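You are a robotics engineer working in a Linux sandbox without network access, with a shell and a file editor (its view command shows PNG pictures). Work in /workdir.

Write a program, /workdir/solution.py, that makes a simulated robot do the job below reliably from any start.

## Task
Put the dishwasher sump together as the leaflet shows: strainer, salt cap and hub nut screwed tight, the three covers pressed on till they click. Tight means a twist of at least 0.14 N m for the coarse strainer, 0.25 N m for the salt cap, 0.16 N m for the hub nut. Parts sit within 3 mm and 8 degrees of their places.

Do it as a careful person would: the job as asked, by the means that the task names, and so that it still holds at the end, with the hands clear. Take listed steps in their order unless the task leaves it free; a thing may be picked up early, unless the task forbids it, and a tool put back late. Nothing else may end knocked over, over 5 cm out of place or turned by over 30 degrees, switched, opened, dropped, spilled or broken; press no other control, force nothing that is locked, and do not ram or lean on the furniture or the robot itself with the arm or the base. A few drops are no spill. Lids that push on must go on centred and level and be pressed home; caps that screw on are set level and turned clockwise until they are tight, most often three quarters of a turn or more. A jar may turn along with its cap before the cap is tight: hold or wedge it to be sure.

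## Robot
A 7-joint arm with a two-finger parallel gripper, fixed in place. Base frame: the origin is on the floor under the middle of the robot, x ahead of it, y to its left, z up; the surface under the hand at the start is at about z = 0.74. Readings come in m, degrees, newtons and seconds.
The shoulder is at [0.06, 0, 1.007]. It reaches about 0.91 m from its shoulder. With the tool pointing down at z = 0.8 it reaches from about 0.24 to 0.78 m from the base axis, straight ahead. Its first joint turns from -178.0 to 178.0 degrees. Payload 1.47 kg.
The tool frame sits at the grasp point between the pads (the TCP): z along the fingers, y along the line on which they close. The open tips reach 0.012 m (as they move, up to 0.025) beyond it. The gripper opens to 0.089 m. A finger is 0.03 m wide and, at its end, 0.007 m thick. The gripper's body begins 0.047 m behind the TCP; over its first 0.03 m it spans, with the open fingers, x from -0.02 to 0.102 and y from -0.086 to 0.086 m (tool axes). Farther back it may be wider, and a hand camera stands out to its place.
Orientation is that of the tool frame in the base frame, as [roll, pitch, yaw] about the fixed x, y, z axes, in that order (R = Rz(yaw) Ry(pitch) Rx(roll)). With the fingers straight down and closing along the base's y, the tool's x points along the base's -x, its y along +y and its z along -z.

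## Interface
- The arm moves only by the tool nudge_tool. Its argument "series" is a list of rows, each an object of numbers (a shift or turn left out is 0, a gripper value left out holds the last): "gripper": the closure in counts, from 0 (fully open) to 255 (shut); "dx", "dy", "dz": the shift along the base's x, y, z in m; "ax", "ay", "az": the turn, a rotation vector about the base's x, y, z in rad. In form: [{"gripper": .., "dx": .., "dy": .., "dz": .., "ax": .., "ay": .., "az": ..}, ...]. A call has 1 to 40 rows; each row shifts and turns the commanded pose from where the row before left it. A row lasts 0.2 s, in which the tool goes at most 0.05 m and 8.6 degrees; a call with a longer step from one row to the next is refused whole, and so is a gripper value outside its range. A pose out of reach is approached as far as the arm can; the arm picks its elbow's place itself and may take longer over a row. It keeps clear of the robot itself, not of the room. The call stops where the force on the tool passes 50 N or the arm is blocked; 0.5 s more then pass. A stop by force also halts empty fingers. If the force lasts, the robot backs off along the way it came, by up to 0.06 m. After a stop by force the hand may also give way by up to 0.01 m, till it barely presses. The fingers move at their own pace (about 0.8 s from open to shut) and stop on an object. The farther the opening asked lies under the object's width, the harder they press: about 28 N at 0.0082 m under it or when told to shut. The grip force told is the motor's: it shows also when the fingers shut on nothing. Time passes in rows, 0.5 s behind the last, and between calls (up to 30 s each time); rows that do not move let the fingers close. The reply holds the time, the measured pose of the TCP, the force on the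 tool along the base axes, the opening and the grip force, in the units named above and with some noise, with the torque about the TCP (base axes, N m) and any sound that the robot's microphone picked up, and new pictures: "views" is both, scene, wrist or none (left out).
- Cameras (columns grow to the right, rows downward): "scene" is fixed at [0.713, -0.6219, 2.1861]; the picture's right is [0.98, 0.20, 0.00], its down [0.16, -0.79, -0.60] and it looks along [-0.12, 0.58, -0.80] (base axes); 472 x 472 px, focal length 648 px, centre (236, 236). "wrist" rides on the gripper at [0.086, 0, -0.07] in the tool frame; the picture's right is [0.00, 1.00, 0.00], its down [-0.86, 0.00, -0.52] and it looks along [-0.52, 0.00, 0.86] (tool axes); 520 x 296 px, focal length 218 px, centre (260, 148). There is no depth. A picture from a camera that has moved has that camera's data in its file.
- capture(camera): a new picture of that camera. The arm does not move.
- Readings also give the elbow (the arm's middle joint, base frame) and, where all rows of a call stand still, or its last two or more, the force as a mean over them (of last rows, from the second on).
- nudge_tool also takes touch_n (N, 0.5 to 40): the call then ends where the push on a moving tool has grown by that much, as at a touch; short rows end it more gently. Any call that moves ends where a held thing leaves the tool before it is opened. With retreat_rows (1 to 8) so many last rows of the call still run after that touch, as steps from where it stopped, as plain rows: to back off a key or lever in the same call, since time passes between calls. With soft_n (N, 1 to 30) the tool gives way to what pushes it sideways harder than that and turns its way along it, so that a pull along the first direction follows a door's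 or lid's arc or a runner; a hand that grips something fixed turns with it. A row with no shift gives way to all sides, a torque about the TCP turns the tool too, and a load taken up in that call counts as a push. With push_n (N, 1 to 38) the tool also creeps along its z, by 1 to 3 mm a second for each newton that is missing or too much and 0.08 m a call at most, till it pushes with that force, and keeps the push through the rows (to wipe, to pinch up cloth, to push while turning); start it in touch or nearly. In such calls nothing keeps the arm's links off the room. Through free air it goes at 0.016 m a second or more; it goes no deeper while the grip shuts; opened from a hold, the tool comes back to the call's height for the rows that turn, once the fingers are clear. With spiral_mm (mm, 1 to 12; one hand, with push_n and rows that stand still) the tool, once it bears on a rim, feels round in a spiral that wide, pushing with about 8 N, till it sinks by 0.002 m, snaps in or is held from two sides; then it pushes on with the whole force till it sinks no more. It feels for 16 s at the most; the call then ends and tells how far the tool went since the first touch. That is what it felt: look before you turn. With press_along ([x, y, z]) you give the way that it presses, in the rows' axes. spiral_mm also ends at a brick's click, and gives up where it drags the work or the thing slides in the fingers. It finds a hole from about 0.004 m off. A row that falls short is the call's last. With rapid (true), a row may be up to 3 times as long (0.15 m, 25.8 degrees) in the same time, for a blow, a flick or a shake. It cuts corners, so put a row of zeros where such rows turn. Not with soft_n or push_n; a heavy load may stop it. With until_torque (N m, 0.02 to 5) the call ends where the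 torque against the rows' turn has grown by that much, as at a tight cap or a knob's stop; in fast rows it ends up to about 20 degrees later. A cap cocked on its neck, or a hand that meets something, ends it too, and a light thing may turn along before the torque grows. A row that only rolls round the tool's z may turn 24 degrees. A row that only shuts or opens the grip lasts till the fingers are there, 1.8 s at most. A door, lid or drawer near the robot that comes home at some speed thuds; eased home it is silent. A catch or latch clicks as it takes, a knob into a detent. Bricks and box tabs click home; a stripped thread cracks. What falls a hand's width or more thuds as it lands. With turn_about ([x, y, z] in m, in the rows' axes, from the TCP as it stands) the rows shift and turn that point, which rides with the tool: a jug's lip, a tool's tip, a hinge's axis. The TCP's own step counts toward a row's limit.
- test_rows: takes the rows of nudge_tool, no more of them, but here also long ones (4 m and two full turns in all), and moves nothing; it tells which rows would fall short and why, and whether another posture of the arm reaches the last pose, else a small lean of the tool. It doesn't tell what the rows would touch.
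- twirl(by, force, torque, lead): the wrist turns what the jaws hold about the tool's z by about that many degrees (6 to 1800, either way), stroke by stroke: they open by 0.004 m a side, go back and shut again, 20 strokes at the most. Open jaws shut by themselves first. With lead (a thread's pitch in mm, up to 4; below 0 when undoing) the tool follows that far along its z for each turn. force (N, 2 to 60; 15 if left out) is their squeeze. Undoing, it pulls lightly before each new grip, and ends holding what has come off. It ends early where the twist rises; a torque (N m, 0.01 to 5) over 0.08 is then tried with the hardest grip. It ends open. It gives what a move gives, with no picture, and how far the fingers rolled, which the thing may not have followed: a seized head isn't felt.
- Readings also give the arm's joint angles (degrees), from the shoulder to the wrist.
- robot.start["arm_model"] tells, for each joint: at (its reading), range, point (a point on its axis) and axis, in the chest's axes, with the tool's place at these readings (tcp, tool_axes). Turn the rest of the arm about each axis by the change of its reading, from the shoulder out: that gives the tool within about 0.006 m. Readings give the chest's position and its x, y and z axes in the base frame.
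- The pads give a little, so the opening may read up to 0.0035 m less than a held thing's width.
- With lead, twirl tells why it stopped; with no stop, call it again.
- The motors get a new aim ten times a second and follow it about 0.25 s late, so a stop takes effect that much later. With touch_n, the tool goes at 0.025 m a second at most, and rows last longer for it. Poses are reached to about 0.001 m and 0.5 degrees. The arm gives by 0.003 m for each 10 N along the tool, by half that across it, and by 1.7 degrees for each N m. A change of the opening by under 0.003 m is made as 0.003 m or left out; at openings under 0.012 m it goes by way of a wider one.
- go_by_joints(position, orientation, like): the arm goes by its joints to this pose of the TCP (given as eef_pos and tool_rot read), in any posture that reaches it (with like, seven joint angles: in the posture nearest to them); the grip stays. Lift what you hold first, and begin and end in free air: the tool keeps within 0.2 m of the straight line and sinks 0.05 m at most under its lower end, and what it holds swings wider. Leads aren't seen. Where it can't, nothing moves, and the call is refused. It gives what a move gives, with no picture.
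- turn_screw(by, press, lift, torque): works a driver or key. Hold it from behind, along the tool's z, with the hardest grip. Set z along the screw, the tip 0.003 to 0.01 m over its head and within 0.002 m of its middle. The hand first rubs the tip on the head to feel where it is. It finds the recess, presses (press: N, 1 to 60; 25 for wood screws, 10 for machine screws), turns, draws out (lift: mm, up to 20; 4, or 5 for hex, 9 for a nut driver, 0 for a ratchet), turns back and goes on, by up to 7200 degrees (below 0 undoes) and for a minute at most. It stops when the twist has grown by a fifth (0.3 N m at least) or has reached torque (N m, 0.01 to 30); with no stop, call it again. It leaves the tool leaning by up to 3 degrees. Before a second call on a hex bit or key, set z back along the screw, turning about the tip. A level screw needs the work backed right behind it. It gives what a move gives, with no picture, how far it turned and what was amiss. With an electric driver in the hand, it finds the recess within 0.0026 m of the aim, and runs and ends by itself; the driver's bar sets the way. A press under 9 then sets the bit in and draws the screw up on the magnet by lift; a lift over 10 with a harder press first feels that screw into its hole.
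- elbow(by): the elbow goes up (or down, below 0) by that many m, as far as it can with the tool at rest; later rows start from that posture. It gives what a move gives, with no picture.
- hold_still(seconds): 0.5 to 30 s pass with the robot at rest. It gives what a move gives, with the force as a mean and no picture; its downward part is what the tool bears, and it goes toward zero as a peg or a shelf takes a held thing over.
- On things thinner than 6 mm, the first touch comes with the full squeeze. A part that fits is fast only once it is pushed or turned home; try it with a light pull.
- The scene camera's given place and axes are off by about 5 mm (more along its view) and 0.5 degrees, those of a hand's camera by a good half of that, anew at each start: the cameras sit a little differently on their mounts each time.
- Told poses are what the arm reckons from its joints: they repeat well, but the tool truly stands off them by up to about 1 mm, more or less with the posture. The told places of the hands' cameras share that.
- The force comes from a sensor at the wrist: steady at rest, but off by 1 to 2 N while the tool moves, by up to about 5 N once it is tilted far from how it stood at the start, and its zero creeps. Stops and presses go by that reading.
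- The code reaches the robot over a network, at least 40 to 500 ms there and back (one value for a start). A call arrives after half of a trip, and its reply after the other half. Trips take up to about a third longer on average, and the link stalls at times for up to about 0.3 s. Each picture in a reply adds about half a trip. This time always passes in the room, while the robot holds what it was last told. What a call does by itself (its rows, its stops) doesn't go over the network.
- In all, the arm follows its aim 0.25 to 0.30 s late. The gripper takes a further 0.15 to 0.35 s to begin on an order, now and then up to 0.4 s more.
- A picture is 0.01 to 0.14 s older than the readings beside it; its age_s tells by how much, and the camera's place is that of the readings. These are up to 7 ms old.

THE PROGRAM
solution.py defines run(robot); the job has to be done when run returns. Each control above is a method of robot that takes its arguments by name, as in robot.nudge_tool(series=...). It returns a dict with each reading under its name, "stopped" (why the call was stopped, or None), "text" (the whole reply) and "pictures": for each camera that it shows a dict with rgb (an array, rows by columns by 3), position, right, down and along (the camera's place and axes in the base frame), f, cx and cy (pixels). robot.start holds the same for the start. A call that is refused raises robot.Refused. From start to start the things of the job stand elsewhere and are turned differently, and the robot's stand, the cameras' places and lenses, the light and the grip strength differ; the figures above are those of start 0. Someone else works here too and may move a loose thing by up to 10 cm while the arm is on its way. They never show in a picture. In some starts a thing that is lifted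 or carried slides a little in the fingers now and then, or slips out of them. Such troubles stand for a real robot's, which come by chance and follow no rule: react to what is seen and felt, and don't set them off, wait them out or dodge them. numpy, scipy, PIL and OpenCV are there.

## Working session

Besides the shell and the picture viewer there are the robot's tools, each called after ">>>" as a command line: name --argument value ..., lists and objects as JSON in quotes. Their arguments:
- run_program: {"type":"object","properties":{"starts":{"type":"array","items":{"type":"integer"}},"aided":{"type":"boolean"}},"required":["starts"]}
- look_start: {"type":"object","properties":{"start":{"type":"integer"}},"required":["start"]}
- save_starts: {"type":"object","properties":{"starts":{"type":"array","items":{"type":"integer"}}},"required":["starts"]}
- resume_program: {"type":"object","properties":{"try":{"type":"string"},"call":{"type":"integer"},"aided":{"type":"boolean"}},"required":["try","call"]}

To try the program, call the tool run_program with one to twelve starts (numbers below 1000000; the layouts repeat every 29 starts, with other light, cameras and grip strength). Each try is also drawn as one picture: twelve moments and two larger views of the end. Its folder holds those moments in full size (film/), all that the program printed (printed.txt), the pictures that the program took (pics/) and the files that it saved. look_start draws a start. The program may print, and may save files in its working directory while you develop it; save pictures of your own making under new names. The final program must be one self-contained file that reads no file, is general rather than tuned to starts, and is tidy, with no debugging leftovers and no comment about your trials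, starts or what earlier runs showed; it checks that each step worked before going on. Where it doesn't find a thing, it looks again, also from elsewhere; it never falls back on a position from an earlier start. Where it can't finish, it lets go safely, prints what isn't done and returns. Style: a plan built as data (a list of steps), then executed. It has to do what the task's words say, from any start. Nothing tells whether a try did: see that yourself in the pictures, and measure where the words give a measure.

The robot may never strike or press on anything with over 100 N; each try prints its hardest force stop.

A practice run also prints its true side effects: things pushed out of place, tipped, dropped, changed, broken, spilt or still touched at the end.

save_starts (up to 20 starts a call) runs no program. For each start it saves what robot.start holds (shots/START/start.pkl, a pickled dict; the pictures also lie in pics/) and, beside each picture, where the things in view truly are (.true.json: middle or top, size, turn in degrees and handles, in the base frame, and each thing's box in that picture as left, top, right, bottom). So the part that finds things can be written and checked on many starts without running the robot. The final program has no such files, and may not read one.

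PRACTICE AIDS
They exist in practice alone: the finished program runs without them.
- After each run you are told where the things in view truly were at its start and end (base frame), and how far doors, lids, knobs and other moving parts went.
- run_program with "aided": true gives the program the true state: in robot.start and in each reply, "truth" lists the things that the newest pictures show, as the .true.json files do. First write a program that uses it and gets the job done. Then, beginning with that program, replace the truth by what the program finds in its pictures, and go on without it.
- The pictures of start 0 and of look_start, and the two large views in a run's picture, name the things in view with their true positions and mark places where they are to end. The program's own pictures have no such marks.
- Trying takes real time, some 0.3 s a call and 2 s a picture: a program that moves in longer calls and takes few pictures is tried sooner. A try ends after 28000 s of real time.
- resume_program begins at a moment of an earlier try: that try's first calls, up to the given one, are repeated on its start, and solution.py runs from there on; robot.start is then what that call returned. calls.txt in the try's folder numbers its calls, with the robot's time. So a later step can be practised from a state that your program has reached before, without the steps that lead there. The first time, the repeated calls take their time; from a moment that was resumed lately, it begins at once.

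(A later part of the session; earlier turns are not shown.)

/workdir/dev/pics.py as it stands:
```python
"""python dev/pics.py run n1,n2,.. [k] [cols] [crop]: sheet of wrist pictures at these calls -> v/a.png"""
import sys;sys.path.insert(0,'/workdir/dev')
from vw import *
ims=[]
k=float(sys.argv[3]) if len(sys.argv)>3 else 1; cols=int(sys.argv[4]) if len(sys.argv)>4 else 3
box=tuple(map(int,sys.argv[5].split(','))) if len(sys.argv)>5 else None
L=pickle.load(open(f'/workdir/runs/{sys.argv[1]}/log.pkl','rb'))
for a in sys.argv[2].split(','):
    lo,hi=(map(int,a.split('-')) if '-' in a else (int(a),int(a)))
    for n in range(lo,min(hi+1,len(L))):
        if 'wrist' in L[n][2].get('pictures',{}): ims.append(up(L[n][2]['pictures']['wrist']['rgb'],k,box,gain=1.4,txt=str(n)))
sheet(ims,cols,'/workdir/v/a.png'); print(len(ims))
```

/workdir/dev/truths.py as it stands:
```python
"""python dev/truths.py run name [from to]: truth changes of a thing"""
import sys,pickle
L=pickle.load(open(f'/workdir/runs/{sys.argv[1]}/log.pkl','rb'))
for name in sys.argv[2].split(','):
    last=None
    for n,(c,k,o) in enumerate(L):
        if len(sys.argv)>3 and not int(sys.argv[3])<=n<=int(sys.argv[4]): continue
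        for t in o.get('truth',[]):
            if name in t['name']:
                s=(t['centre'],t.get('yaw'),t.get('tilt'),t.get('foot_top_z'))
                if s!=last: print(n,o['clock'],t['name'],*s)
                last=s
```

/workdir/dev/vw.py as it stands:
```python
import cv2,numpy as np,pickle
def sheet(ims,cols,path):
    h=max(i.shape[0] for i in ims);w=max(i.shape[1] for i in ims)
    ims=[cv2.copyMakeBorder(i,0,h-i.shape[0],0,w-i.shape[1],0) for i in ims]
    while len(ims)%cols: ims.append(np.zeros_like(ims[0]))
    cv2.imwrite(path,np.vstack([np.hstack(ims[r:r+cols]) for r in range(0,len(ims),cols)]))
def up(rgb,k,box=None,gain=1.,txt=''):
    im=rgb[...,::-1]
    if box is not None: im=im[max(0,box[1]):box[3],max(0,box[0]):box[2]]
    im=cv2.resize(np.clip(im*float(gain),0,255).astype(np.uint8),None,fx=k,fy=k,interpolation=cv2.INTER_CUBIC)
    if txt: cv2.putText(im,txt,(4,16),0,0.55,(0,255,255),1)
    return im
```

```bash
cd /workdir && cut -c1-220 runs/014_start2/log.txt | head -330
```

```text
[3] travel [506.  226.1 948.5] at 0.85
[5] travel [471.7 192.8 945.1] at 0.85
[7] travel [519.2 197.9 948.5] at 0.85
[9] sump [511.9 215.7 740.1] -44.86 [-0.1  1.8 -2.8]
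[9] travel [510.7 -29.3 954.4] at 0.85
[11] travel [ 668.  -176.4  954.4] at 0.85
[13] travel [836.  -42.9 954.4] at 0.85
[15] travel [694.5  90.8 954.4] at 0.85
[17] travel [368.5 405.  954.4] at 0.85
[19] travel [224.6 554.1 954.4] at 0.85
[21] travel [ 91.2 382.6 954.4] at 0.85
[23] travel [275.5 264.2 954.4] at 0.85
[25] seen thrust washer 0.66 [722.5 -40.2 760.9] 0.00
[25] seen flood float 0.78 [470.1 440.3 739.8] 0.00
[25] seen valve ball 0.67 [231.8 531.2 752. ] 0.00
[25] seen valve cap 0.65 [218.5 466.7 751.8] 0.00
[25] seen coarse strainer 0.60 [352.5 169.2 739.9] 0.00
[25] seen hub nut 0.78 [732.7  75.3 751.8] 0.00
[25] seen salt cap seal 0.83 [596.7 -33.5 760.7] 0.00
[25] seen salt cap 0.81 [492.2   1.6 739.9] 0.00
[25] seen pump cover 0.74 [271.4 414.  751.7] 0.00
[25] seen pump impeller 0.64 [114.5 466.  740. ] 0.00
[25] seen mesh filter 0.73 [349.9 345.4 751.8] 0.00
[25] seen bearing ring 0.85 [647.7 -99.2 760.9] 0.00
[25] seen float dome 0.57 [334.9 529.7 751.9] 0.00
[25] seen spray arm 0.69 [ 754.1 -152.8  751.9] 0.00
[25] ======== STEP 0 pump impeller clock 53.00
[25] plan pump impeller pitch 0.00 [ 0.   0.  39.5] 0.42 0.00 30.80
[25] travel [114.5 466.  809.5] at 0.86
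[27] close look pump impeller 0.71 [ 0.4 -0.  -0. ] 0.00 0.00
[30] gripped [-0.5  0.  -0.1] 16.70 16.80 28.00 [-0.1  0.1  0.2]
[30] gauge pump impeller 0.85 [-0.1  0.3  0. ] [0. 0. 0.]
[31] travel [471.5 175.1 852.5] at 0.88
[34] gauge pump impeller 0.71 [-0.1 -0.6  0.2] [-0. -0. -0.]
[34] sump now 0.66 [-0.1 -0.   0.2]
[36] down pump impeller 0.35 [-0.4  0.1] [ 0.   0.1 -0.2]
[39] CONFIRM pump impeller 0.65 [-0.9 -1.2 -0.3] 3.27
[39] ======== STEP 1 flood float clock 104.80
[39] plan flood float pitch 0.00 [ 0.   0.  32.8] 0.53 0.00 50.00
[39] travel [470.1 440.3 802.6] at 0.93
[42] close look flood float 0.85 [0.3 0.  0.1] 0.00 0.00
[45] gripped [-0.4 -0.2  0.5] 36.00 36.00 27.80 [0.1 0.1 0.2]
[45] gauge flood float 0.58 [-0.  -0.3  0. ] [-0.  -0.2  0. ]
[46] travel [625.5 187.5 855.4] at 0.88
[49] gauge flood float 0.71 [-0.6 -0.2  0.2] [-0.  1.  0.]
[49] sump now 0.30 [ 0.1 -0.2  0.3]
[51] down flood float 0.69 [-0.2 -0.1] [0.1 0.1 0.1]
[54] CONFIRM flood float 0.76 [0.  0.6 0.4] 0.82
[54] ======== STEP 2 valve ball clock 136.40
[54] plan valve ball pitch 0.00 [ 0.   0.  32.5] 0.56 0.00 34.00
[54] travel [231.8 531.2 814.5] at 0.85
[56] close look valve ball 0.81 [ 0.4 -0.1 -0. ] 0.00 0.00
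[59] gripped [-0.3  0.1 -0.1] 20.10 20.00 27.60 [0.1 0.2 0.3]
[59] gauge valve ball 0.88 [ 0.1  0.1 -0. ] [ 0. -0. -0.]
[60] travel [483.4 328.9 832.5] at 0.88
[63] gauge valve ball 0.79 [-0.2 -0.2  0. ] [-0. -0. -0.]
[63] sump now 0.23 [ 0.4 -0.4  0.1]
[65] down valve ball 2.96 [ 0.1 -0.3] [0.3 0.1 0.1]
[68] CONFIRM valve ball 0.89 [0.2 0.  0.3] 0.00
[68] ======== STEP 3 pump cover clock 167.20
[68] plan pump cover pitch 0.00 [ 0.   0.  30.9] 0.00 0.02 71.00
[68] travel [271.4 414.  822.7] at 0.85
[70] close look pump cover 0.02 [-0.4 -0.2  0.3] 0.00 0.00
[70] travel [189.1 414.8 934.3] at 0.85
[73] travel [320.3 347.7 934.3] at 0.85
[75] seen pump cover 0.74 [236.  364.4 752. ] 0.00
[75] SETBACK pump cover it is not where it was
[78] plan pump cover pitch 0.00 [ 0.   0.  30.9] 0.00 0.00 71.00
[78] travel [236.  364.4 823. ] at 0.85
[80] close look pump cover 0.30 [-0. -0. -0.] 0.00 0.00
[80] travel [154.6 363.1 934.3] at 0.85
[83] travel [285.6 299.7 934.3] at 0.85
[85] seen pump cover 0.82 [235.8 364.6 751.9] 0.00
[85] SETBACK pump cover it is not where it was
[88] plan pump cover pitch 0.00 [ 0.   0.  30.9] 0.00 0.00 71.00
[88] travel [235.8 364.6 822.9] at 0.85
[90] close look pump cover 0.13 [ 0.3 -0.3  0. ] 0.00 0.00
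[90] travel [154.3 363.3 934.3] at 0.85
[93] travel [285.4 300.  934.3] at 0.85
[95] seen pump cover 0.79 [236.  364.4 751.9] 0.00
[95] SETBACK pump cover it is not where it was
[98] plan pump cover pitch 0.00 [ 0.   0.  30.9] 0.00 0.00 71.00
[98] travel [236.  364.4 822.9] at 0.85
[100] close look pump cover 0.03 [ 0.   0.1 -0. ] 0.00 0.00
[100] travel [154.5 363.1 934.3] at 0.85
[103] travel [285.6 299.8 934.3] at 0.85
[105] seen pump cover 0.78 [235.8 364.6 751.9] 0.00
[105] SETBACK pump cover it is not where it was
[108] plan pump cover pitch 0.00 [ 0.   0.  30.9] 0.00 0.00 71.00
[108] travel [235.8 364.6 822.9] at 0.85
[110] close look pump cover 0.21 [ 0.5 -0.1 -0. ] 0.00 0.00
[110] travel [154.4 363.3 934.3] at 0.85
[113] travel [285.5 300.  934.3] at 0.85
[115] seen pump cover 0.80 [236.1 364.7 751.9] 0.00
[115] SETBACK pump cover it is not where it was
[118] plan pump cover pitch 0.00 [ 0.   0.  30.9] 0.00 0.00 71.00
[118] travel [236.1 364.7 822.9] at 0.85
[120] close look pump cover 0.26 [-0.3  0.  -0. ] 0.00 0.00
[120] travel [154.7 363.4 934.3] at 0.85
[123] travel [285.7 300.1 934.3] at 0.85
[125] seen pump cover 0.79 [235.9 364.5 751.9] 0.00
[125] SETBACK pump cover it is not where it was
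[128] plan pump cover pitch 0.00 [ 0.   0.  30.9] 0.00 0.00 71.00
[128] travel [235.9 364.5 822.9] at 0.85
[130] close look pump cover 0.47 [ 0.1 -0.   0. ] 0.00 0.00
[133] gripped [-0.   0.1  0.5] 56.10 57.00 27.60 [ 0.6 -0.3  0.3]
[133] gauge pump cover 0.73 [ 0.1 -0.   0. ] [-0.  -0.5 -0. ]
[134] travel [470.7 174.5 847.5] at 0.88
[137] gauge pump cover 0.56 [-1.2 -0.3  0.3] [ 0.  -0.2  0.1]
[137] sump now 0.62 [-0.2 -0.   0.2]
[139]     nudge_tool {'touch_n': 4} -> [472.2 174.3 810.9] F [0.6, -0.4, 1.0] Tz 0.01 w 56.10 27.30 [] row 17: the force on the tool changed by as much as was ask
[139] down pump cover 1.09 [ 0.5 -0.4] [ 0.6 -0.4  1. ]
[140] push [ 0.3  0.2 -0.2] [-0.2 -0.6  4. ] []
[141] push [ 0.4  0.3 -0.3] [-1.4 -1.2  6.8] []
[142] push [ 0.4  0.4 -0.3] [-2.4 -1.6  9.2] []
[143] push [ 0.4  0.4 -0.4] [-4.3 -2.5 13.3] []
[144] push [ 0.4  0.4 -0.5] [-5.3 -2.9 15.6] []
[145] push [ 0.8  0.6 -0.6] [-6.4 -3.3 17.7] []
[146]     nudge_tool {} -> [472.7 174.7 809.1] F [-8.25, -3.98, 20.39] Tz -0.08 w 56.10 27.30 ['heard: snap'] 
[146] push [ 0.5  0.4 -1.8] [-8.2 -4.  20.4] ['snap']
[150] CONFIRM pump cover 0.83 [-0.4 -0.1 -1.3] 1.30
[150] ======== STEP 4 float dome clock 315.10
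[150] plan float dome pitch 0.00 [ 0.   0.  40.1] 0.00 0.00 67.00
[150] travel [334.9 529.7 831.9] at 0.91
[153] close look float dome 0.67 [ 1.2 -0.6  0. ] 0.00 0.00
[156] gripped [ 0.3 -0.1 -0.3] 52.40 53.00 27.60 [ 0.6 -0.1  0.5]
[156] gauge float dome 0.71 [-0. -0.  0.] [-0.  -0.4 -0. ]
[157] travel [624.6 187.5 861.9] at 0.90
[160] gauge float dome 0.55 [-0.7 -0.4 -0.3] [ 0.  -1.6  0. ]
[160] sump now 0.17 [ 0.1  0.3 -0.1]
[162]     nudge_tool {'touch_n': 4} -> [624.9 187.1 819.8] F [0.9, -0.7, 1.2] Tz 0.01 w 52.40 27.20 [] row 19: the force on the tool changed by as much as was ask
[162] down float dome 2.16 [ 0.6 -0.3] [ 0.9 -0.7  1.2]
[163] push [-0.3 -0.1  0. ] [ 2.4 -0.4  1.9] []
[164] push [ 0.   0.1 -0.2] [ 1.1 -1.5  6.1] []
[165] push [-0.1  0.1 -0.3] [ 1.5 -1.   7.1] []
[166] push [ 0.2  0.2 -0.5] [ 0.5 -1.2  9.8] []
[167] push [ 0.8  0.2 -0.9] [ 0.2 -1.4 11.3] []
[168] push [ 0.8  0.2 -0.9] [-0.1 -1.6 12.8] []
[169] push [ 1.1  0.3 -1. ] [-1.7 -2.2 15.6] []
[170] push [ 1.6  0.3 -1. ] [-2.9 -2.6 17.4] []
[175] travel [625.1 187.7 869.1] at 0.85
[178]     nudge_tool {'touch_n': 4} -> [625.8 187.4 844. ] F [0.4, -0.2, 0.8] Tz 0.00 w 2.70 0.10 [] row 16: the force on the tool changed by as much as was ask
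[179] push [-0.6 -0.1 -0.5] [ 1.1 -0.7  1.9] []
[180] push [-0.5  0.  -0.7] [ 0.2 -0.9  4. ] []
[181] push [-0.1  0.2 -0.8] [-1.  -1.3  6.9] []
[182] push [ 0.   0.1 -0.8] [-0.5 -1.4  8.1] []
[183] push [ 0.1  0.1 -0.9] [-1.6 -1.8 10.8] []
[184] push [ 0.3  0.1 -0.9] [-2.5 -2.1 12.5] []
[185] push [ 0.5  0.2 -1.1] [-4.  -2.5 15.3] []
[186] push [ 0.9  0.3 -1.4] [-4.8 -2.8 17.1] []
[187]     nudge_tool {} -> [626.1 187.5 842. ] F [-6.92, -3.71, 18.47] Tz 0.01 w 0.00 1.50 ['heard: snap'] 
[187] push [ 0.3  0.1 -2. ] [-6.9 -3.7 18.5] ['snap']
[190] CONFIRM float dome 0.21 [-0.6 -0.6 -3.4] 1.08
[190] ======== STEP 5 valve cap clock 388.10
[190] plan valve cap pitch 0.00 [ 0.   0.  30.3] 0.00 0.00 50.00
[190] travel [218.5 466.7 819.8] at 0.91
[193] close look valve cap 0.56 [-0.4 -0.9  0.1] 0.00 0.00
[196] gripped [-0.3  0.3 -0.2] 36.00 36.00 27.60 [ 0.5 -0.1  0.3]
[196] gauge valve cap 0.41 [0.9 0.1 0.1] [-0.   0.3  0. ]
[197] travel [482.9 328.5 842.3] at 0.88
[200] gauge valve cap 0.63 [-0.2 -0.1  0.1] [ 0.   1.5 -0. ]
[200] sump now 0.40 [ 0.1 -0.3 -0.1]
[202]     nudge_tool {'touch_n': 4} -> [484.4 329.1 809.6] F [0.3, -0.8, 1.5] Tz 0.00 w 36.00 27.80 [] row 15: the force on the tool changed by as much as was ask
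[202] down valve cap 1.20 [0.6 0.4] [ 0.3 -0.8  1.5]
[203] push [ 0.2  0.1 -0.2] [-0.7 -1.3  3.8] []
[204] push [ 0.3  0.  -0.4] [-1.5 -2.   5.8] []
[205] push [ 0.5 -0.2 -0.6] [-2.4 -2.6  7.7] []
[206] push [ 0.5 -0.2 -0.8] [-3.2 -3.2  9.7] []
[207]     nudge_tool {} -> [484.2 328.7 808.1] F [-5.48, -4.98, 12.78] Tz 0.01 w 36.00 27.50 ['heard: snap'] 
[207] push [-0.2 -0.4 -1.5] [-5.5 -5.  12.8] ['snap']
[211] CONFIRM valve cap 0.85 [-0.2 -0.5 -1.4] 2.21
[211] ======== STEP 6 salt cap seal clock 427.40
[211] plan salt cap seal pitch 0.00 [ 0.   0.  22.6] 2.04 0.51 70.00
[211] travel [596.7 -33.5 813.3] at 0.93
[214] close look salt cap seal 0.67 [-1.1  0.   0.2] 0.00 0.00
[217] gripped [-0.   0.1  0.9] 56.10 56.00 27.50 [ 0.3 -0.1  1.3]
[218]     nudge_tool {'touch_n': 20} -> [596.6 -33.5 789.1] F [-2.3, 2.6, 11.9] Tz -0.05 w 21.80 4.50 [] row 3: the force on the tool changed by as much as was aske
[219] gauge salt cap seal 0.08 [1.4 0.  0.2] [ 0.   3.7 -0.1]
[219] travel [547.9 109.9 832.1] at 0.86
[222] gauge salt cap seal 0.09 [1.2 0.  0.1] [-0.  -0.1 -0.2]
[222] sump now 0.56 [0.  0.1 0.4]
[224] down salt cap seal 16.17 [0.5 0.4] [ 0.5 -0.1  0.4]
[227] CONFIRM salt cap seal 0.31 [-0.5 -0.1 -1.6] 3.48
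[227] ======== STEP 7 mesh filter clock 459.10
[227] plan mesh filter pitch 0.00 [ 0.   0.  39.6] 0.00 0.00 64.00
[227] travel [349.9 345.4 829.8] at 0.91
[230] close look mesh filter 0.68 [ 0.1 -0.4  0.1] 0.00 0.00
[233] gripped [ 0.  -0.2  0.7] 49.30 50.00 28.20 [ 0.4 -0.   0.3]
[233] gauge mesh filter 0.66 [-0.2 -0.3  0. ] [ 0.  -0.4  0.1]
[234] travel [405.8 250.5 845.4] at 0.88
[237] gauge mesh filter 0.50 [-0.2 -0.2 -0.5] [ 0.   0.3 -0. ]
[237] sump now 0.51 [ 0.5  0.4 -0.7]
[239] down mesh filter 1.41 [ 0.6 -0.3] [ 0.4 -0.  -0.2]
[242] CONFIRM mesh filter 0.72 [-0.1 -0.2 -1.5] 0.62
[242] ======== STEP 8 salt cap clock 489.30
[242] plan salt cap pitch 0.00 [ 0.   0.  26.6] 0.12 0.00 70.00
[242] travel [492.2   1.6 801.9] at 0.85
[244] close look salt cap 0.81 [0.  0.1 0.1] 0.00 0.00
[247] gripped [-0.7 -0.4  0.7] 55.80 56.00 27.60 [-0.   0.1  1.9]
[247] gauge salt cap 0.55 [-0.3 -0.2  0.1] [ 0.  0. -0.]
[248] travel [548.5 109.9 834.7] at 0.86
[251] gauge salt cap 0.69 [-0.3 -0.3  0.2] [ 0.   1.7 -0. ]
[251] sump now 0.29 [ 0.1 -0.1 -0.1]
[253]     nudge_tool {'touch_n': 4} -> [550.2 110.5 824.7] F [0.3, 0.0, 0.9] Tz 0.01 w 55.80 28.40 [] row 3: the force on the tool changed by as much as was aske
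[253] down salt cap 19.05 [0.6 0.9] [0.3 0.  0.9]
[254]     nudge_tool {'push_n': 8, 'spiral_mm': 4} -> [550.1 107.5 824.4] F [-0.12, 0.44, 7.66] Tz -0.05 w 55.10 26.70 ['the tool went since the first touch: [-0.0005, -0.0028, -0.0002]'] 
[255]     nudge_tool {'touch_n': 4} -> [549.6 108.7 824.4] F [0.7, 0.6, 1.2] Tz 0.01 w 55.10 26.30 [] row 2: the force on the tool changed by as much as was aske
[255] down salt cap 18.73 [ 0.4 -0.9] [0.7 0.6 1.2]
[256]     nudge_tool {'push_n': 8, 'spiral_mm': 4} -> [554.2 108.2 824.3] F [-0.67, 0.39, 7.88] Tz 0.03 w 55.10 26.50 ['the tool went since the first touch: [0.0042, -0.0003, 0.0001]'] 
[257]     nudge_tool {'touch_n': 4} -> [554.3 107.  824.1] F [-0.2, 1.0, 1.5] Tz 0.02 w 55.10 26.10 [] row 3: the force on the tool changed by as much as was aske
[257] down salt cap 18.43 [ 5.1 -2.4] [-0.2  1.   1.5]
[258]     nudge_tool {'push_n': 8, 'spiral_mm': 4} -> [553.9 106.9 823.9] F [-0.29, -0.48, 7.9] Tz 0.14 w 55.10 26.40 ['the tool went since the first touch: [-0.0011, 0.0009, -0.0002]'] 
[258] SETBACK salt cap it does not go onto its seat
[259] travel [549.7 109.8 834.8] at 0.86
[262] gauge salt cap 0.76 [-0.8 -0.3 -0.1] [ 0.  -0.3 -0.1]
[262] sump now 0.28 [ 0.2  0.  -0. ]
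[264]     nudge_tool {'touch_n': 4} -> [550.6 110.2 824.2] F [0.3, -0.1, 0.8] Tz 0.01 w 55.10 26.00 [] row 3: the force on the tool changed by as much as was aske
[264] down salt cap 18.69 [0.  0.5] [ 0.3 -0.1  0.8]
[265]     nudge_tool {'push_n': 8, 'spiral_mm': 4} -> [556.4 110.6 823.3] F [-0.28, -0.04, 7.84] Tz -0.07 w 55.10 26.40 ['the tool went since the first touch: [0.0055, 0.0006, -0.0006]'] 
[266]     nudge_tool {'touch_n': 4} -> [556.7 109.7 823.2] F [-0.2, -0.3, 1.3] Tz 0.02 w 55.10 26.90 [] row 3: the force on the tool changed by as much as was aske
[266] down salt cap 17.69 [6.2 0. ] [-0.2 -0.3  1.3]
[267]     nudge_tool {'push_n': 8, 'spiral_mm': 4} -> [561.4 104.6 819.5] F [-0.12, 0.06, 7.75] Tz 0.03 w 55.10 26.60 ['the tool went since the first touch: [0.0044, -0.0054, -0.0036]'] 
[268]     nudge_tool {'touch_n': 4} -> [561.6 102.8 819.9] F [0.4, 0.5, 1.8] Tz 0.00 w 55.10 26.60 [] row 3: the force on the tool changed by as much as was aske
[268] down salt cap 14.35 [11.5 -6.5] [0.4 0.5 1.8]
[269]     nudge_tool {'push_n': 8, 'spiral_mm': 4} -> [560.2 102.6 819.6] F [0.4, -0.06, 7.77] Tz 0.01 w 55.10 26.80 ['the tool went since the first touch: [-0.0014, 0.0009, 0.0001]'] 
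[269] SETBACK salt cap it does not go onto its seat
[270] travel [550.4 109.7 834.7] at 0.86
[273] gauge salt cap 0.81 [-0.1 -0.2 -0.4] [ 0.  -1.7  0. ]
[273] sump now 0.28 [ 0.3 -0.  -0.1]
[275]     nudge_tool {'touch_n': 4} -> [550.6 109.7 823.5] F [0.3, 0.1, 0.8] Tz 0.01 w 55.10 26.40 [] row 3: the force on the tool changed by as much as was aske
[275] down salt cap 18.38 [0.4 0.4] [0.3 0.1 0.8]
[276]     nudge_tool {'push_n': 8, 'spiral_mm': 4} -> [554.6 105.3 819.5] F [-0.58, 0.22, 7.64] Tz 0.06 w 55.10 26.60 ['the tool went since the first touch: [0.0037, -0.0045, -0.0034]'] 
[277]     nudge_tool {'touch_n': 4} -> [554.8 105.5 819.5] F [0.2, 0.0, 1.1] Tz 0.02 w 55.10 26.10 [] row 3: the force on the tool changed by as much as was aske
[277] down salt cap 14.38 [ 4.6 -3.6] [0.2 0.  1.1]
[278]     nudge_tool {'push_n': 8, 'spiral_mm': 4} -> [552.3 108.5 818.4] F [-0.5, -1.16, 7.69] Tz 0.02 w 55.10 26.20 ['the tool went since the first touch: [-0.0029, 0.0029, -0.001]', 'heard: pop'] row 5: it sank and be
[279]     nudge_tool {'touch_n': 4} -> [552.3 108.5 818.5] F [-0.4, 0.0, 0.7] Tz 0.01 w 55.10 26.40 [] row 3: the force on the tool changed by as much as was aske
[279] down salt cap 13.40 [ 2.  -0.5] [-0.4  0.   0.7]
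[280]     nudge_tool {'push_n': 8, 'spiral_mm': 4} -> [549.1 108.8 815.6] F [-1.38, 0.64, 7.75] Tz 0.03 w 54.70 26.50 ['the tool went since the first touch: [-0.0032, 0.0002, -0.003]'] row 5: it sank and bears again, or 
[280] SETBACK salt cap it does not go onto its seat
[281] travel [549.8 109.3 834.3] at 0.86
[284] gauge salt cap 0.76 [ 0.4  0.  -0. ] [-0.   1.3  0.1]
[284] sump now 0.24 [ 0.2 -0.7 -0.1]
[286]     nudge_tool {'touch_n': 4} -> [550.  108.8 817.8] F [-0.4, 0.4, 0.3] Tz 0.03 w 54.70 26.30 [] row 6: the force on the tool changed by as much as was aske
[286] down salt cap 12.75 [-0.1  0.2] [-0.4  0.4  0.3]
[287]     nudge_tool {'push_n': 8, 'spiral_mm': 4} -> [550.2 108.9 815.2] F [-0.83, -0.53, 7.52] Tz 0.04 w 54.70 26.50 ['the tool went since the first touch: [0.0, 0.0001, -0.0025]'] row 5: it sank and bears again, or is
[288]     nudge_tool {'touch_n': 4} -> [550.2 108.9 815.2] F [-0.1, 0.0, 0.6] Tz 0.03 w 54.70 26.10 [] row 3: the force on the tool changed by as much as was aske
[288] down salt cap 10.17 [-0.   0.2] [-0.1  0.   0.6]
[289]     twirl {'by': 720, 'force': 20, 'torque': 0.375, 'lead': 2} -> [548.5 108.1 809.9] F [-0.28, 0.04, -0.11] Tz 0.01 w 69.40 0.10 ['fingers rolled: 720.0', 'strokes: 5'] 
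[289] twirled 4.79 [-0.3  0.  -0.1]
[290]     twirl {'by': 720, 'force': 20, 'torque': 0.375, 'lead': 2} -> [548.1 108.2 809. ] F [-0.2, 0.11, -0.06] Tz 0.00 w 69.40 0.10 ['fingers rolled: 164.0', 'strokes: 3', 'stopped: the twist at the wrist rose to the 
[290] twirled 3.89 [-0.2  0.1 -0.1]
[292] feel salt cap 0 -120.40 Tz 75.00 [ 1.1  0.9 -0.1] None ([0.524, 0.152, 0.78], -35.0, 0, [0.778, 0.782])
[293] after ([0.524, 0.152, 0.78], -35.0, 0, [0.778, 0.782])
[296] CONFIRM salt cap 0.91 [0.2 0.9 2.6] 1.64
[296] ======== STEP 9 coarse strainer clock 774.20
[296] plan coarse strainer pitch 0.00 [ 0.   0.  69.5] 0.53 0.00 47.40
[296] travel [352.5 169.2 839.4] at 0.85
[298] close look coarse strainer 0.43 [-0.9 -0.1  0. ] 0.00 0.00
[301] gripped [-0.3  0.1  0.8] 31.60 33.40 28.10 [-0.2 -0.   0.3]
[301] gauge coarse strainer 0.57 [-0.4 -0.4  0. ] [ 0.  -0.1  0. ]
[302] travel [406.2 250.7 900.4] at 0.93
[305] gauge coarse strainer 0.62 [ 0.3 -0.1 -0. ] [ 0.   0.6 -0.1]
[305] sump now 0.42 [ 0.5 -0.5  0.1]
[307]     nudge_tool {'touch_n': 4} -> [406.6 250.1 853.3] F [-0.3, -0.1, 0.4] Tz 0.01 w 31.60 27.60 [] row 21: the force on the tool changed by as much as was ask
[307] down coarse strainer 4.96 [-0.7 -0.1] [-0.3 -0.1  0.4]
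[308]     twirl {'by': 720, 'force': 20, 'torque': 0.21000000000000002, 'lead': 4} -> [406.7 250.2 849.5] F [-0.15, 0.09, 0.22] Tz 0.00 w 47.60 0.00 ['fingers rolled: 356.0', 'strokes: 5', 'stopped: the twist at the wris
[308] twirled 1.19 [-0.1  0.1  0.2]
[310] feel coarse strainer 0 86.50 Tz 23.00 [ 0.1 -0.1  0.2] None ([0.406, 0.25, 0.807], 47.0, 0, [0.779, 0.835])
[311] feel coarse strainer 1 83.70 Tz 25.00 [ 0.  -0.1  0. ] None ([0.406, 0.25, 0.807], 44.0, 0, [0.779, 0.835])
[312] feel coarse strainer 2 81.10 Tz 39.00 [0.2 0.2 0. ] None ([0.406, 0.25, 0.807], 44.0, 0, [0.779, 0.835])
[313] feel coarse strainer 3 78.30 Tz 48.00 [ 0.2  0.3 -0. ] None ([0.406, 0.25, 0.807], 44.0, 0, [0.779, 0.835])
[314] feel coarse strainer 4 75.30 Tz 57.00 [0.3 0.3 0. ] None ([0.406, 0.25, 0.807], 44.0, 0, [0.779, 0.835])
[315] feel coarse strainer 5 72.40 Tz 71.00 [0.3 0.4 0.2] None ([0.406, 0.25, 0.807], 44.0, 0, [0.779, 0.835])
[316] after ([0.406, 0.25, 0.807], 44.0, 0, [0.779, 0.835])
[319] CONFIRM coarse strainer 0.57 [-0.8  1.2 -1.3] 1.32
[319] ======== STEP 10 bearing ring clock 855.90
[319] plan bearing ring pitch 0.00 [ 0.   0.  18.6] 0.00 0.13 52.00
[319] travel [647.7 -99.2 809.5] at 0.85
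[321] close look bearing ring 0.79 [-0.4 -0.  -0. ] 0.00 0.00
[324] gripped [-0.3 -0.2  0.1] 37.70 38.00 27.90 [-0.2 -0.   0.5]
[324] gauge bearing ring 0.71 [-0.5 -0.3  0. ] [-0.   0.2  0. ]
[325] travel [537.4 240.6 914.8] at 0.94
[328] gauge bearing ring 0.68 [ 0.6 -0.1  0.1] [-0.   0.4  0. ]
[328] sump now 0.51 [ 0.4  0.1 -0.4]
[330]     nudge_tool {'touch_n': 4} -> [537.6 240.2 885.3] F [-0.3, -0.2, 0.1] Tz 0.01 w 37.70 28.00 [] row 12: the force on the tool changed by as much as was ask
[330] down bearing ring 88.41 [ 0.1 -0.3] [-0.3 -0.2  0.1]
[332] down bearing ring 64.01 [-0.3 -0.4] [-0.1  0.2  0.2]
[335] CONFIRM bearing ring 0.61 [ 0.4  0.6 64.9] 2.26
[335] ======== STEP 11 spray arm clock 891.00
[335] plan spray arm pitch 7.50 [-1.2  0.  29.9] 1.07 0.12 88.00
[335] travel [ 748.3 -156.3  812.2] at 0.91
[337] close look spray arm 0.66 [-0.3 -0.5  0.1] 0.00 0.00
[340] gripped [-0.3  0.8  0.2] 43.90 44.00 27.60 [-0.1 -0.2 -0. ]
[340] gauge spray arm 0.56 [ 0.7 -0.1 -0.1] [-0.   0.1 -0.6]
[341] travel [534.3 242.7 926. ] at 0.94
[344] gauge spray arm 0.70 [-0.1 -0.5  0.4] [-0.   0.4  0.5]
[344] sump now 0.35 [-0.2 -0.1 -0.1]
[346] down spray arm 70.38 [ 0.9 -0.4] [ 2.5 -1.6  0.3]
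[349] CONFIRM spray arm 0.72 [ 0.6  0.8 71.1] 3.02
[349] ======== STEP 12 thrust washer clock 924.00
[349] plan thrust washer pitch 0.00 [ 0.   0.  22.2] 0.04 0.55 44.00
[349] travel [722.5 -40.2 813.1] at 0.86
[351] close look thrust washer 0.01 [-0.4 -0.5  0. ] 0.00 0.00
[351] travel [690.1  37.5 934.3] at 0.85
[354] travel [ 680.9 -113.3  934.3] at 0.85
[356] seen thrust washer 0.78 [722.6 -40.3 761. ] 0.00
[356] SETBACK thrust washer it is not where it was
[359] plan thrust washer pitch 0.00 [ 0.   0.  22.2] 0.04 0.53 44.00
[359] travel [722.6 -40.3 813.2] at 0.85
[361] close look thrust washer 0.13 [-0.2 -0.5 -0. ] 0.00 0.00
[361] travel [690.2  37.4 934.3] at 0.85
[364] travel [ 681.  -113.4  934.3] at 0.85
[366] seen thrust washer 0.79 [722.5 -40.2 761. ] 0.00
[366] SETBACK thrust washer it is not where it was
[369] plan thrust washer pitch 0.00 [ 0.   0.  22.2] 0.04 0.56 44.00
[369] travel [722.5 -40.2 813.2] at 0.85
[371] close look thrust washer 0.04 [-0.5 -0.4 -0. ] 0.00 0.00
[371] travel [690.1  37.5 934.3] at 0.85
[374] travel [ 680.9 -113.3  934.3] at 0.85
[376] seen thrust washer 0.80 [722.7 -40.3 761. ] 0.00
[376] SETBACK thrust washer it is not where it was
[379] plan thrust washer pitch 0.00 [ 0.   0.  22.2] 0.04 0.51 44.00
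[379] travel [722.7 -40.3 813.2] at 0.85
[381] close look thrust washer 0.00 [-0.6 -0.3 -0. ] 0.00 0.00
[381] travel [690.3  37.4 934.3] at 0.85
[384] travel [ 681.2 -113.4  934.3] at 0.85
[386] seen thrust washer 0.81 [722.7 -40.4 761. ] 0.00
[386] SETBACK thrust washer it is not where it was
[389] plan thrust washer pitch 0.00 [ 0.   0.  22.2] 0.04 0.52 44.00
[389] travel [722.7 -40.4 813.1] at 0.85
```

```bash
cd /workdir && cut -c1-200 runs/014_start26/log.txt | sed -n '28,175p'
```

```text
[25] plan pump impeller pitch 0.00 [ 0.   0.  39.5] 0.42 0.00 30.80
[25] travel [143.4 564.4 809.4] at 0.86
[27] close look pump impeller 0.70 [-0.3  0.   0.1] 0.00 0.00
[30] gripped [-0.3 -0.4  0.3] 17.70 16.80 27.70 [-0.2  0.  -0.1]
[30] gauge pump impeller 0.73 [ 0.3 -0.3  0. ] [-0. -0. -0.]
[31] travel [461.2 239.  852.9] at 0.88
[34] gauge pump impeller 0.63 [0.8 0.5 0.2] [ 0.   0.2 -0. ]
[34] sump now 0.61 [-0.3  0.3 -0.1]
[36] down pump impeller 0.92 [-0.   0.2] [-0.2  0.2 -0.2]
[39] CONFIRM pump impeller 0.69 [-0.5 -0.9  1.2] 3.55
[39] ======== STEP 1 flood float clock 95.30
[39] plan flood float pitch 0.00 [ 0.   0.  32.8] 0.53 0.07 50.00
[39] travel [188.7 607.  802.6] at 0.85
[41] close look flood float 0.67 [-0.2 -0.2  0.1] 0.00 0.00
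[44] gripped [-0.1  0.2  0.5] 35.50 36.00 28.10 [0.  0.2 0. ]
[44] gauge flood float 0.71 [ 0.2 -0.4  0.1] [-0.   0.2  0. ]
[45] travel [614.8 259.  855.5] at 0.88
[48] gauge flood float 0.62 [0.2 0.3 0.2] [-0.   0.6  0. ]
[48] sump now 0.38 [-0.2 -0.2  0. ]
[50] down flood float 1.74 [-0.3  0.3] [-0.1  0.4 -0.1]
[53] CONFIRM flood float 0.76 [0.3 0.3 0.3] 0.70
[53] ======== STEP 2 valve ball clock 124.80
[53] plan valve ball pitch 0.00 [ 0.   0.  32.5] 0.56 0.02 34.00
[53] travel [ 70.4 445.6 802.5] at 0.93
[56] close look valve ball 0.79 [ 0.1  0.9 -0. ] 0.00 0.00
[59] gripped [-0.   0.1 -0.1] 20.10 20.00 27.90 [-0.2 -0.1 -0.1]
[59] gauge valve ball 0.97 [0.6 0.1 0.1] [-0. -0.  0.]
[60] travel [466.3 393.6 832.6] at 0.88
[63] gauge valve ball 0.76 [-0.4  0.1  0.1] [-0.  0. -0.]
[63] sump now 0.20 [-0.4 -0.2  0.1]
[65] down valve ball 3.54 [-0.1 -0.1] [-0.3 -0.  -0.1]
[68] CONFIRM valve ball 0.93 [0.1 0.3 1.5] 0.00
[68] ======== STEP 3 pump cover clock 154.20
[68] plan pump cover pitch 0.00 [ 0.   0.  30.9] 0.00 0.02 71.00
[68] travel [271.5 483.2 822.6] at 0.85
[70] close look pump cover 0.38 [-0.2 -0.2  0.2] 0.00 0.00
[73] gripped [-0.4  0.1 -0.3] 56.40 57.00 28.20 [-0.1 -0.1  0.2]
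[73] gauge pump cover 0.77 [ 0.3 -0.1  0.2] [ 0.   1.3 -0.1]
[74] travel [461.9 239.6 847. ] at 0.88
[77] gauge pump cover 0.73 [0.3 0.4 0. ] [-0.   0.2  0.1]
[77] sump now 0.52 [-0.2  0.  -0.3]
[79]     nudge_tool {'touch_n': 4} -> [461.1 240.5 810.3] F [-0.3, -0.2, 1.0] Tz -0.01 w 56.40 27.30 [] row 16: the force on the tool changed by as much as was ask
[79] down pump cover 1.30 [-0.2  0.7] [-0.3 -0.2  1. ]
[80] push [ 0.1  0.1 -0.1] [-0.6 -0.4  2.5] []
[81] push [ 0.2  0.3 -0.2] [-2.2 -1.2  6.7] []
[82] push [ 0.3  0.4 -0.3] [-3.4 -2.   9. ] []
[83] push [ 0.4  0.5 -0.8] [-4.9 -2.8 12.2] []
[84] push [ 0.5  0.5 -0.9] [-6.  -3.5 15.1] []
[85] push [ 0.5  0.5 -1. ] [-6.8 -3.9 17.2] []
[86]     nudge_tool {} -> [461.  240.6 808.2] F [-7.59, -4.13, 17.56] Tz -0.09 w 56.40 26.70 ['heard: snap'] 
[86] push [-0.1  0.1 -2.1] [-7.6 -4.1 17.6] ['snap']
[90] CONFIRM pump cover 0.79 [-0.7 -0.8 -1.5] 1.80
[90] ======== STEP 4 float dome clock 192.30
[90] plan float dome pitch 0.00 [ 0.   0.  40.1] 0.00 0.00 67.00
[90] travel [361.8 560.3 831.9] at 0.91
[93] close look float dome 0.64 [0.7 0.7 0. ] 0.00 0.00
[96] gripped [-0.2  0.  -0.3] 52.40 53.00 27.50 [0.1 0.  0.1]
[96] gauge float dome 0.60 [-0.4  0.2  0.1] [-0.  -0.2 -0. ]
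[97] travel [614.9 259.7 862. ] at 0.91
[100] gauge float dome 0.56 [-0.8  0.2  0.5] [ 0.  -0.8  0. ]
[100] sump now 0.00 [-0. -0.  0.]
[102]     nudge_tool {'touch_n': 4} -> [615.  260.2 819.2] F [-0.3, 0.2, 0.6] Tz -0.01 w 52.40 27.70 [] row 20: the force on the tool changed by as much as was ask
[102] down float dome 0.71 [-0.   0.2] [-0.3  0.2  0.6]
[103] push [0.1 0.  0. ] [-0.6 -0.1  2. ] []
[104] push [ 0.3  0.2 -0.1] [-1.5 -0.5  5.2] []
[105] push [ 0.7  0.5 -0.2] [-2.1 -0.8  6.7] []
[106] push [ 0.7  0.6 -0.3] [-2.1 -0.8  9.1] []
[107] push [ 0.8  0.7 -0.3] [-2.9 -1.3 10.7] []
[108] push [ 0.9  0.8 -0.3] [-3.8 -1.7 12.3] []
[109] push [ 0.9  0.8 -0.4] [-5.8 -2.7 15.4] []
[114] travel [614.5 259.3 869.2] at 0.85
[117]     nudge_tool {'touch_n': 4} -> [615.1 259.1 844.3] F [0.0, -0.2, 0.3] Tz -0.01 w 2.70 0.80 [] row 16: the force on the tool changed by as much as was ask
[118] push [ 0.1 -0.3 -0.5] [ 0.3 -0.4  1.4] []
[119] push [ 0.3  0.2 -0.6] [-0.1 -2.1  3.7] []
[120] push [ 0.2  0.  -0.7] [-0.2 -1.3  6. ] []
[121] push [ 0.3  0.2 -0.7] [-0.5 -2.2  7.5] []
[122] push [ 0.5  0.2 -0.8] [-1.8 -2.9 10.3] []
[123] push [ 0.7  0.2 -0.9] [-2.6 -3.4 11.9] []
[124] push [ 0.8  0.3 -1. ] [-4.  -3.9 14.7] []
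[126] SETBACK float dome it did not click
[129] travel [614.5 259.3 869.2] at 0.85
[132]     nudge_tool {'touch_n': 4} -> [615.1 259.5 844.2] F [-0.4, -0.1, 1.4] Tz -0.02 w 2.40 0.10 [] row 16: the force on the tool changed by as much as was ask
[133] push [-0.2 -0.4 -0.4] [ 0.4 -0.2  2.6] []
[134] push [ 0.1 -0.2 -0.5] [-1.1 -0.6  5.1] []
[135] push [ 0.  -0.2 -0.7] [-0.5 -0.4  6.3] []
[136] push [ 0.1 -0.1 -0.7] [-0.9 -0.6  7.6] []
[137] push [ 0.4  0.1 -0.8] [-2.  -1.2 10.3] []
[138] push [ 0.5  0.1 -0.8] [-2.9 -1.6 11.9] []
[139] push [ 0.7  0.2 -0.9] [-4.4 -2.4 14.9] []
[141] SETBACK float dome it did not click
[144] plan float dome pitch 0.00 [ 0.   0.  43.6] 0.03 0.05 67.00
[144] travel [615.4 260.4 865.4] at 0.85
[146] close look float dome 0.10 [-2.  -0.9 -8.4] 2.35 0.17
[146] travel [550.2 312.9 934.3] at 0.85
[148] travel [614.  176.7 934.3] at 0.85
[150] seen float dome 0.28 [597.8 414.8 771.3] 96.36
[150] travel [509.9  33.9 954.4] at 0.85
[152] travel [ 673.  -105.1  954.4] at 0.85
[154] travel [835.4  36.1 954.4] at 0.85
[156] travel [688.7 163.1 954.4] at 0.85
[158] travel [350.1 464.  954.4] at 0.85
[160] travel [198.9 607.4 954.4] at 0.85
[162] travel [ 72.7 430.3 954.4] at 0.85
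[164] travel [239.5 287.1 954.4] at 0.85
[166] seen float dome 0.45 [336.9 813.3 763. ] 91.50
[166] SETBACK float dome it is not where it was
[169] plan float dome pitch 45.00 [ 9.   0.  35.1] 4.51 2.29 67.00
[169] travel [361.9 745.2 812.2] at 0.88
[171] close look float dome 0.11 [-0.3 -0.2  0.4] 91.37 91.50
[171] travel [251.3 797.9 934.3] at 0.88
[174] travel [395.3 748.8 934.3] at 0.85
[176] seen float dome 0.24 [374.9 935.6 764.2] 84.15
[176] travel [509.9  33.9 954.4] at 0.96
[179] travel [ 673.  -105.1  954.4] at 0.85
[181] travel [835.4  36.1 954.4] at 0.85
[183] travel [688.7 163.1 954.4] at 0.85
[185] travel [350.1 464.  954.4] at 0.85
[187] travel [198.9 607.4 954.4] at 0.85
[189] travel [ 72.7 430.3 954.4] at 0.85
[191] travel [239.5 287.1 954.4] at 0.85
[193] seen float dome 0.40 [342.9 815.7 766.4] 89.36
[193] SETBACK float dome it is not where it was
[196] plan float dome pitch 45.00 [17.   0.  38.1] 3.08 1.00 67.00
[196] travel [366.3 743.9 813.1] at 0.88
[198] close look float dome 0.09 [ 0.5  0.1 -1.1] 88.75 89.36
[198] travel [256.  796.  934.3] at 0.88
[201] travel [398.9 746.4 934.3] at 0.85
[203] seen float dome 0.17 [379.8 706.4 740. ] 0.00
[203] travel [509.9  33.9 954.4] at 0.96
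[206] travel [ 673.  -105.1  954.4] at 0.85
[208] travel [835.4  36.1 954.4] at 0.85
[210] travel [688.7 163.1 954.4] at 0.85
[212] travel [350.1 464.  954.4] at 0.85
[214] travel [198.9 607.4 954.4] at 0.85
[216] travel [ 72.7 430.3 954.4] at 0.85
[218] travel [239.5 287.1 954.4] at 0.85
[220] seen float dome 0.37 [345.2 817.  766.8] 89.40
[220] SETBACK float dome it is not where it was
[223] plan float dome pitch 45.00 [17.   0.  38.1] 3.08 0.86 67.00
[223] travel [366.9 744.7 813.4] at 0.88
[225] close look float dome 0.09 [-0.8 -1.1  0.8] 88.52 89.40
[225] travel [258.2 797.5 934.3] at 0.88
[228] travel [401.  747.6 934.3] at 0.85
[230] seen float dome 0.23 [467.7 820.2 770. ] 94.84
[230] travel [509.9  33.9 954.4] at 0.96
[233] travel [ 673.  -105.1  954.4] at 0.85
[235] travel [835.4  36.1 954.4] at 0.85
[237] travel [688.7 163.1 954.4] at 0.85
```

```bash
cd /workdir && python dev/pics.py 014_start2 70,80,90,130,351,361,214,217,219,222,227,251 1 3; python dev/truths.py 014_start2 "seal" 210 290
```

```text
12
210 426.0 salt cap seal [0.596, -0.035, 0.763] -52.0 0 [0.761, 0.765]
217 440.9 salt cap seal [0.596, -0.033, 0.763] -52.0 0 [0.761, 0.765]
218 442.3 salt cap seal [0.597, -0.016, 0.764] -62.0 7 [0.758, 0.771]
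219 444.2 salt cap seal [0.589, -0.011, 0.776] -49.0 2 [0.772, 0.779]
220 445.9 salt cap seal [0.589, -0.011, 0.84] -49.0 2 [0.837, 0.844]
221 448.0 salt cap seal [0.542, 0.13, 0.843] -49.0 3 [0.839, 0.847]
222 450.2 salt cap seal [0.541, 0.132, 0.811] -49.0 3 [0.807, 0.815]
223 452.0 salt cap seal [0.54, 0.132, 0.801] -49.0 3 [0.797, 0.805]
224 453.6 salt cap seal [0.54, 0.132, 0.797] -49.0 3 [0.793, 0.802]
225 455.9 salt cap seal [0.541, 0.131, 0.79] -47.0 22 [0.774, 0.806]
252 510.3 salt cap seal [0.541, 0.131, 0.79] -46.0 22 [0.774, 0.806]
254 529.0 salt cap seal [0.541, 0.127, 0.79] -40.0 23 [0.774, 0.807]
255 530.3 salt cap seal [0.54, 0.127, 0.791] -39.0 23 [0.774, 0.807]
256 547.7 salt cap seal [0.533, 0.138, 0.796] -27.0 0 [0.794, 0.798]
257 548.9 salt cap seal [0.534, 0.137, 0.796] -27.0 0 [0.794, 0.798]
258 566.3 salt cap seal [0.518, 0.138, 0.796] -25.0 1 [0.793, 0.798]
259 568.7 salt cap seal [0.518, 0.138, 0.789] -23.0 19 [0.775, 0.802]
263 574.6 salt cap seal [0.518, 0.137, 0.789] -23.0 19 [0.775, 0.802]
264 576.0 salt cap seal [0.518, 0.138, 0.789] -23.0 19 [0.775, 0.802]
265 593.4 salt cap seal [0.514, 0.136, 0.797] -19.0 3 [0.793, 0.801]
266 594.7 salt cap seal [0.514, 0.136, 0.795] -19.0 4 [0.791, 0.8]
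267 612.1 salt cap seal [0.515, 0.141, 0.788] -10.0 18 [0.774, 0.802]
269 630.9 salt cap seal [0.515, 0.141, 0.788] -8.0 18 [0.774, 0.802]
276 658.0 salt cap seal [0.514, 0.142, 0.788] -7.0 18 [0.773, 0.802]
278 664.9 salt cap seal [0.514, 0.143, 0.784] -8.0 10 [0.776, 0.793]
279 666.2 salt cap seal [0.52, 0.149, 0.784] -26.0 8 [0.776, 0.792]
280 676.4 salt cap seal [0.524, 0.152, 0.78] -35.0 0 [0.778, 0.782]
281 678.8 salt cap seal [0.523, 0.152, 0.78] -35.0 0 [0.778, 0.782]
287 693.4 salt cap seal [0.524, 0.152, 0.78] -35.0 0 [0.778, 0.782]
```

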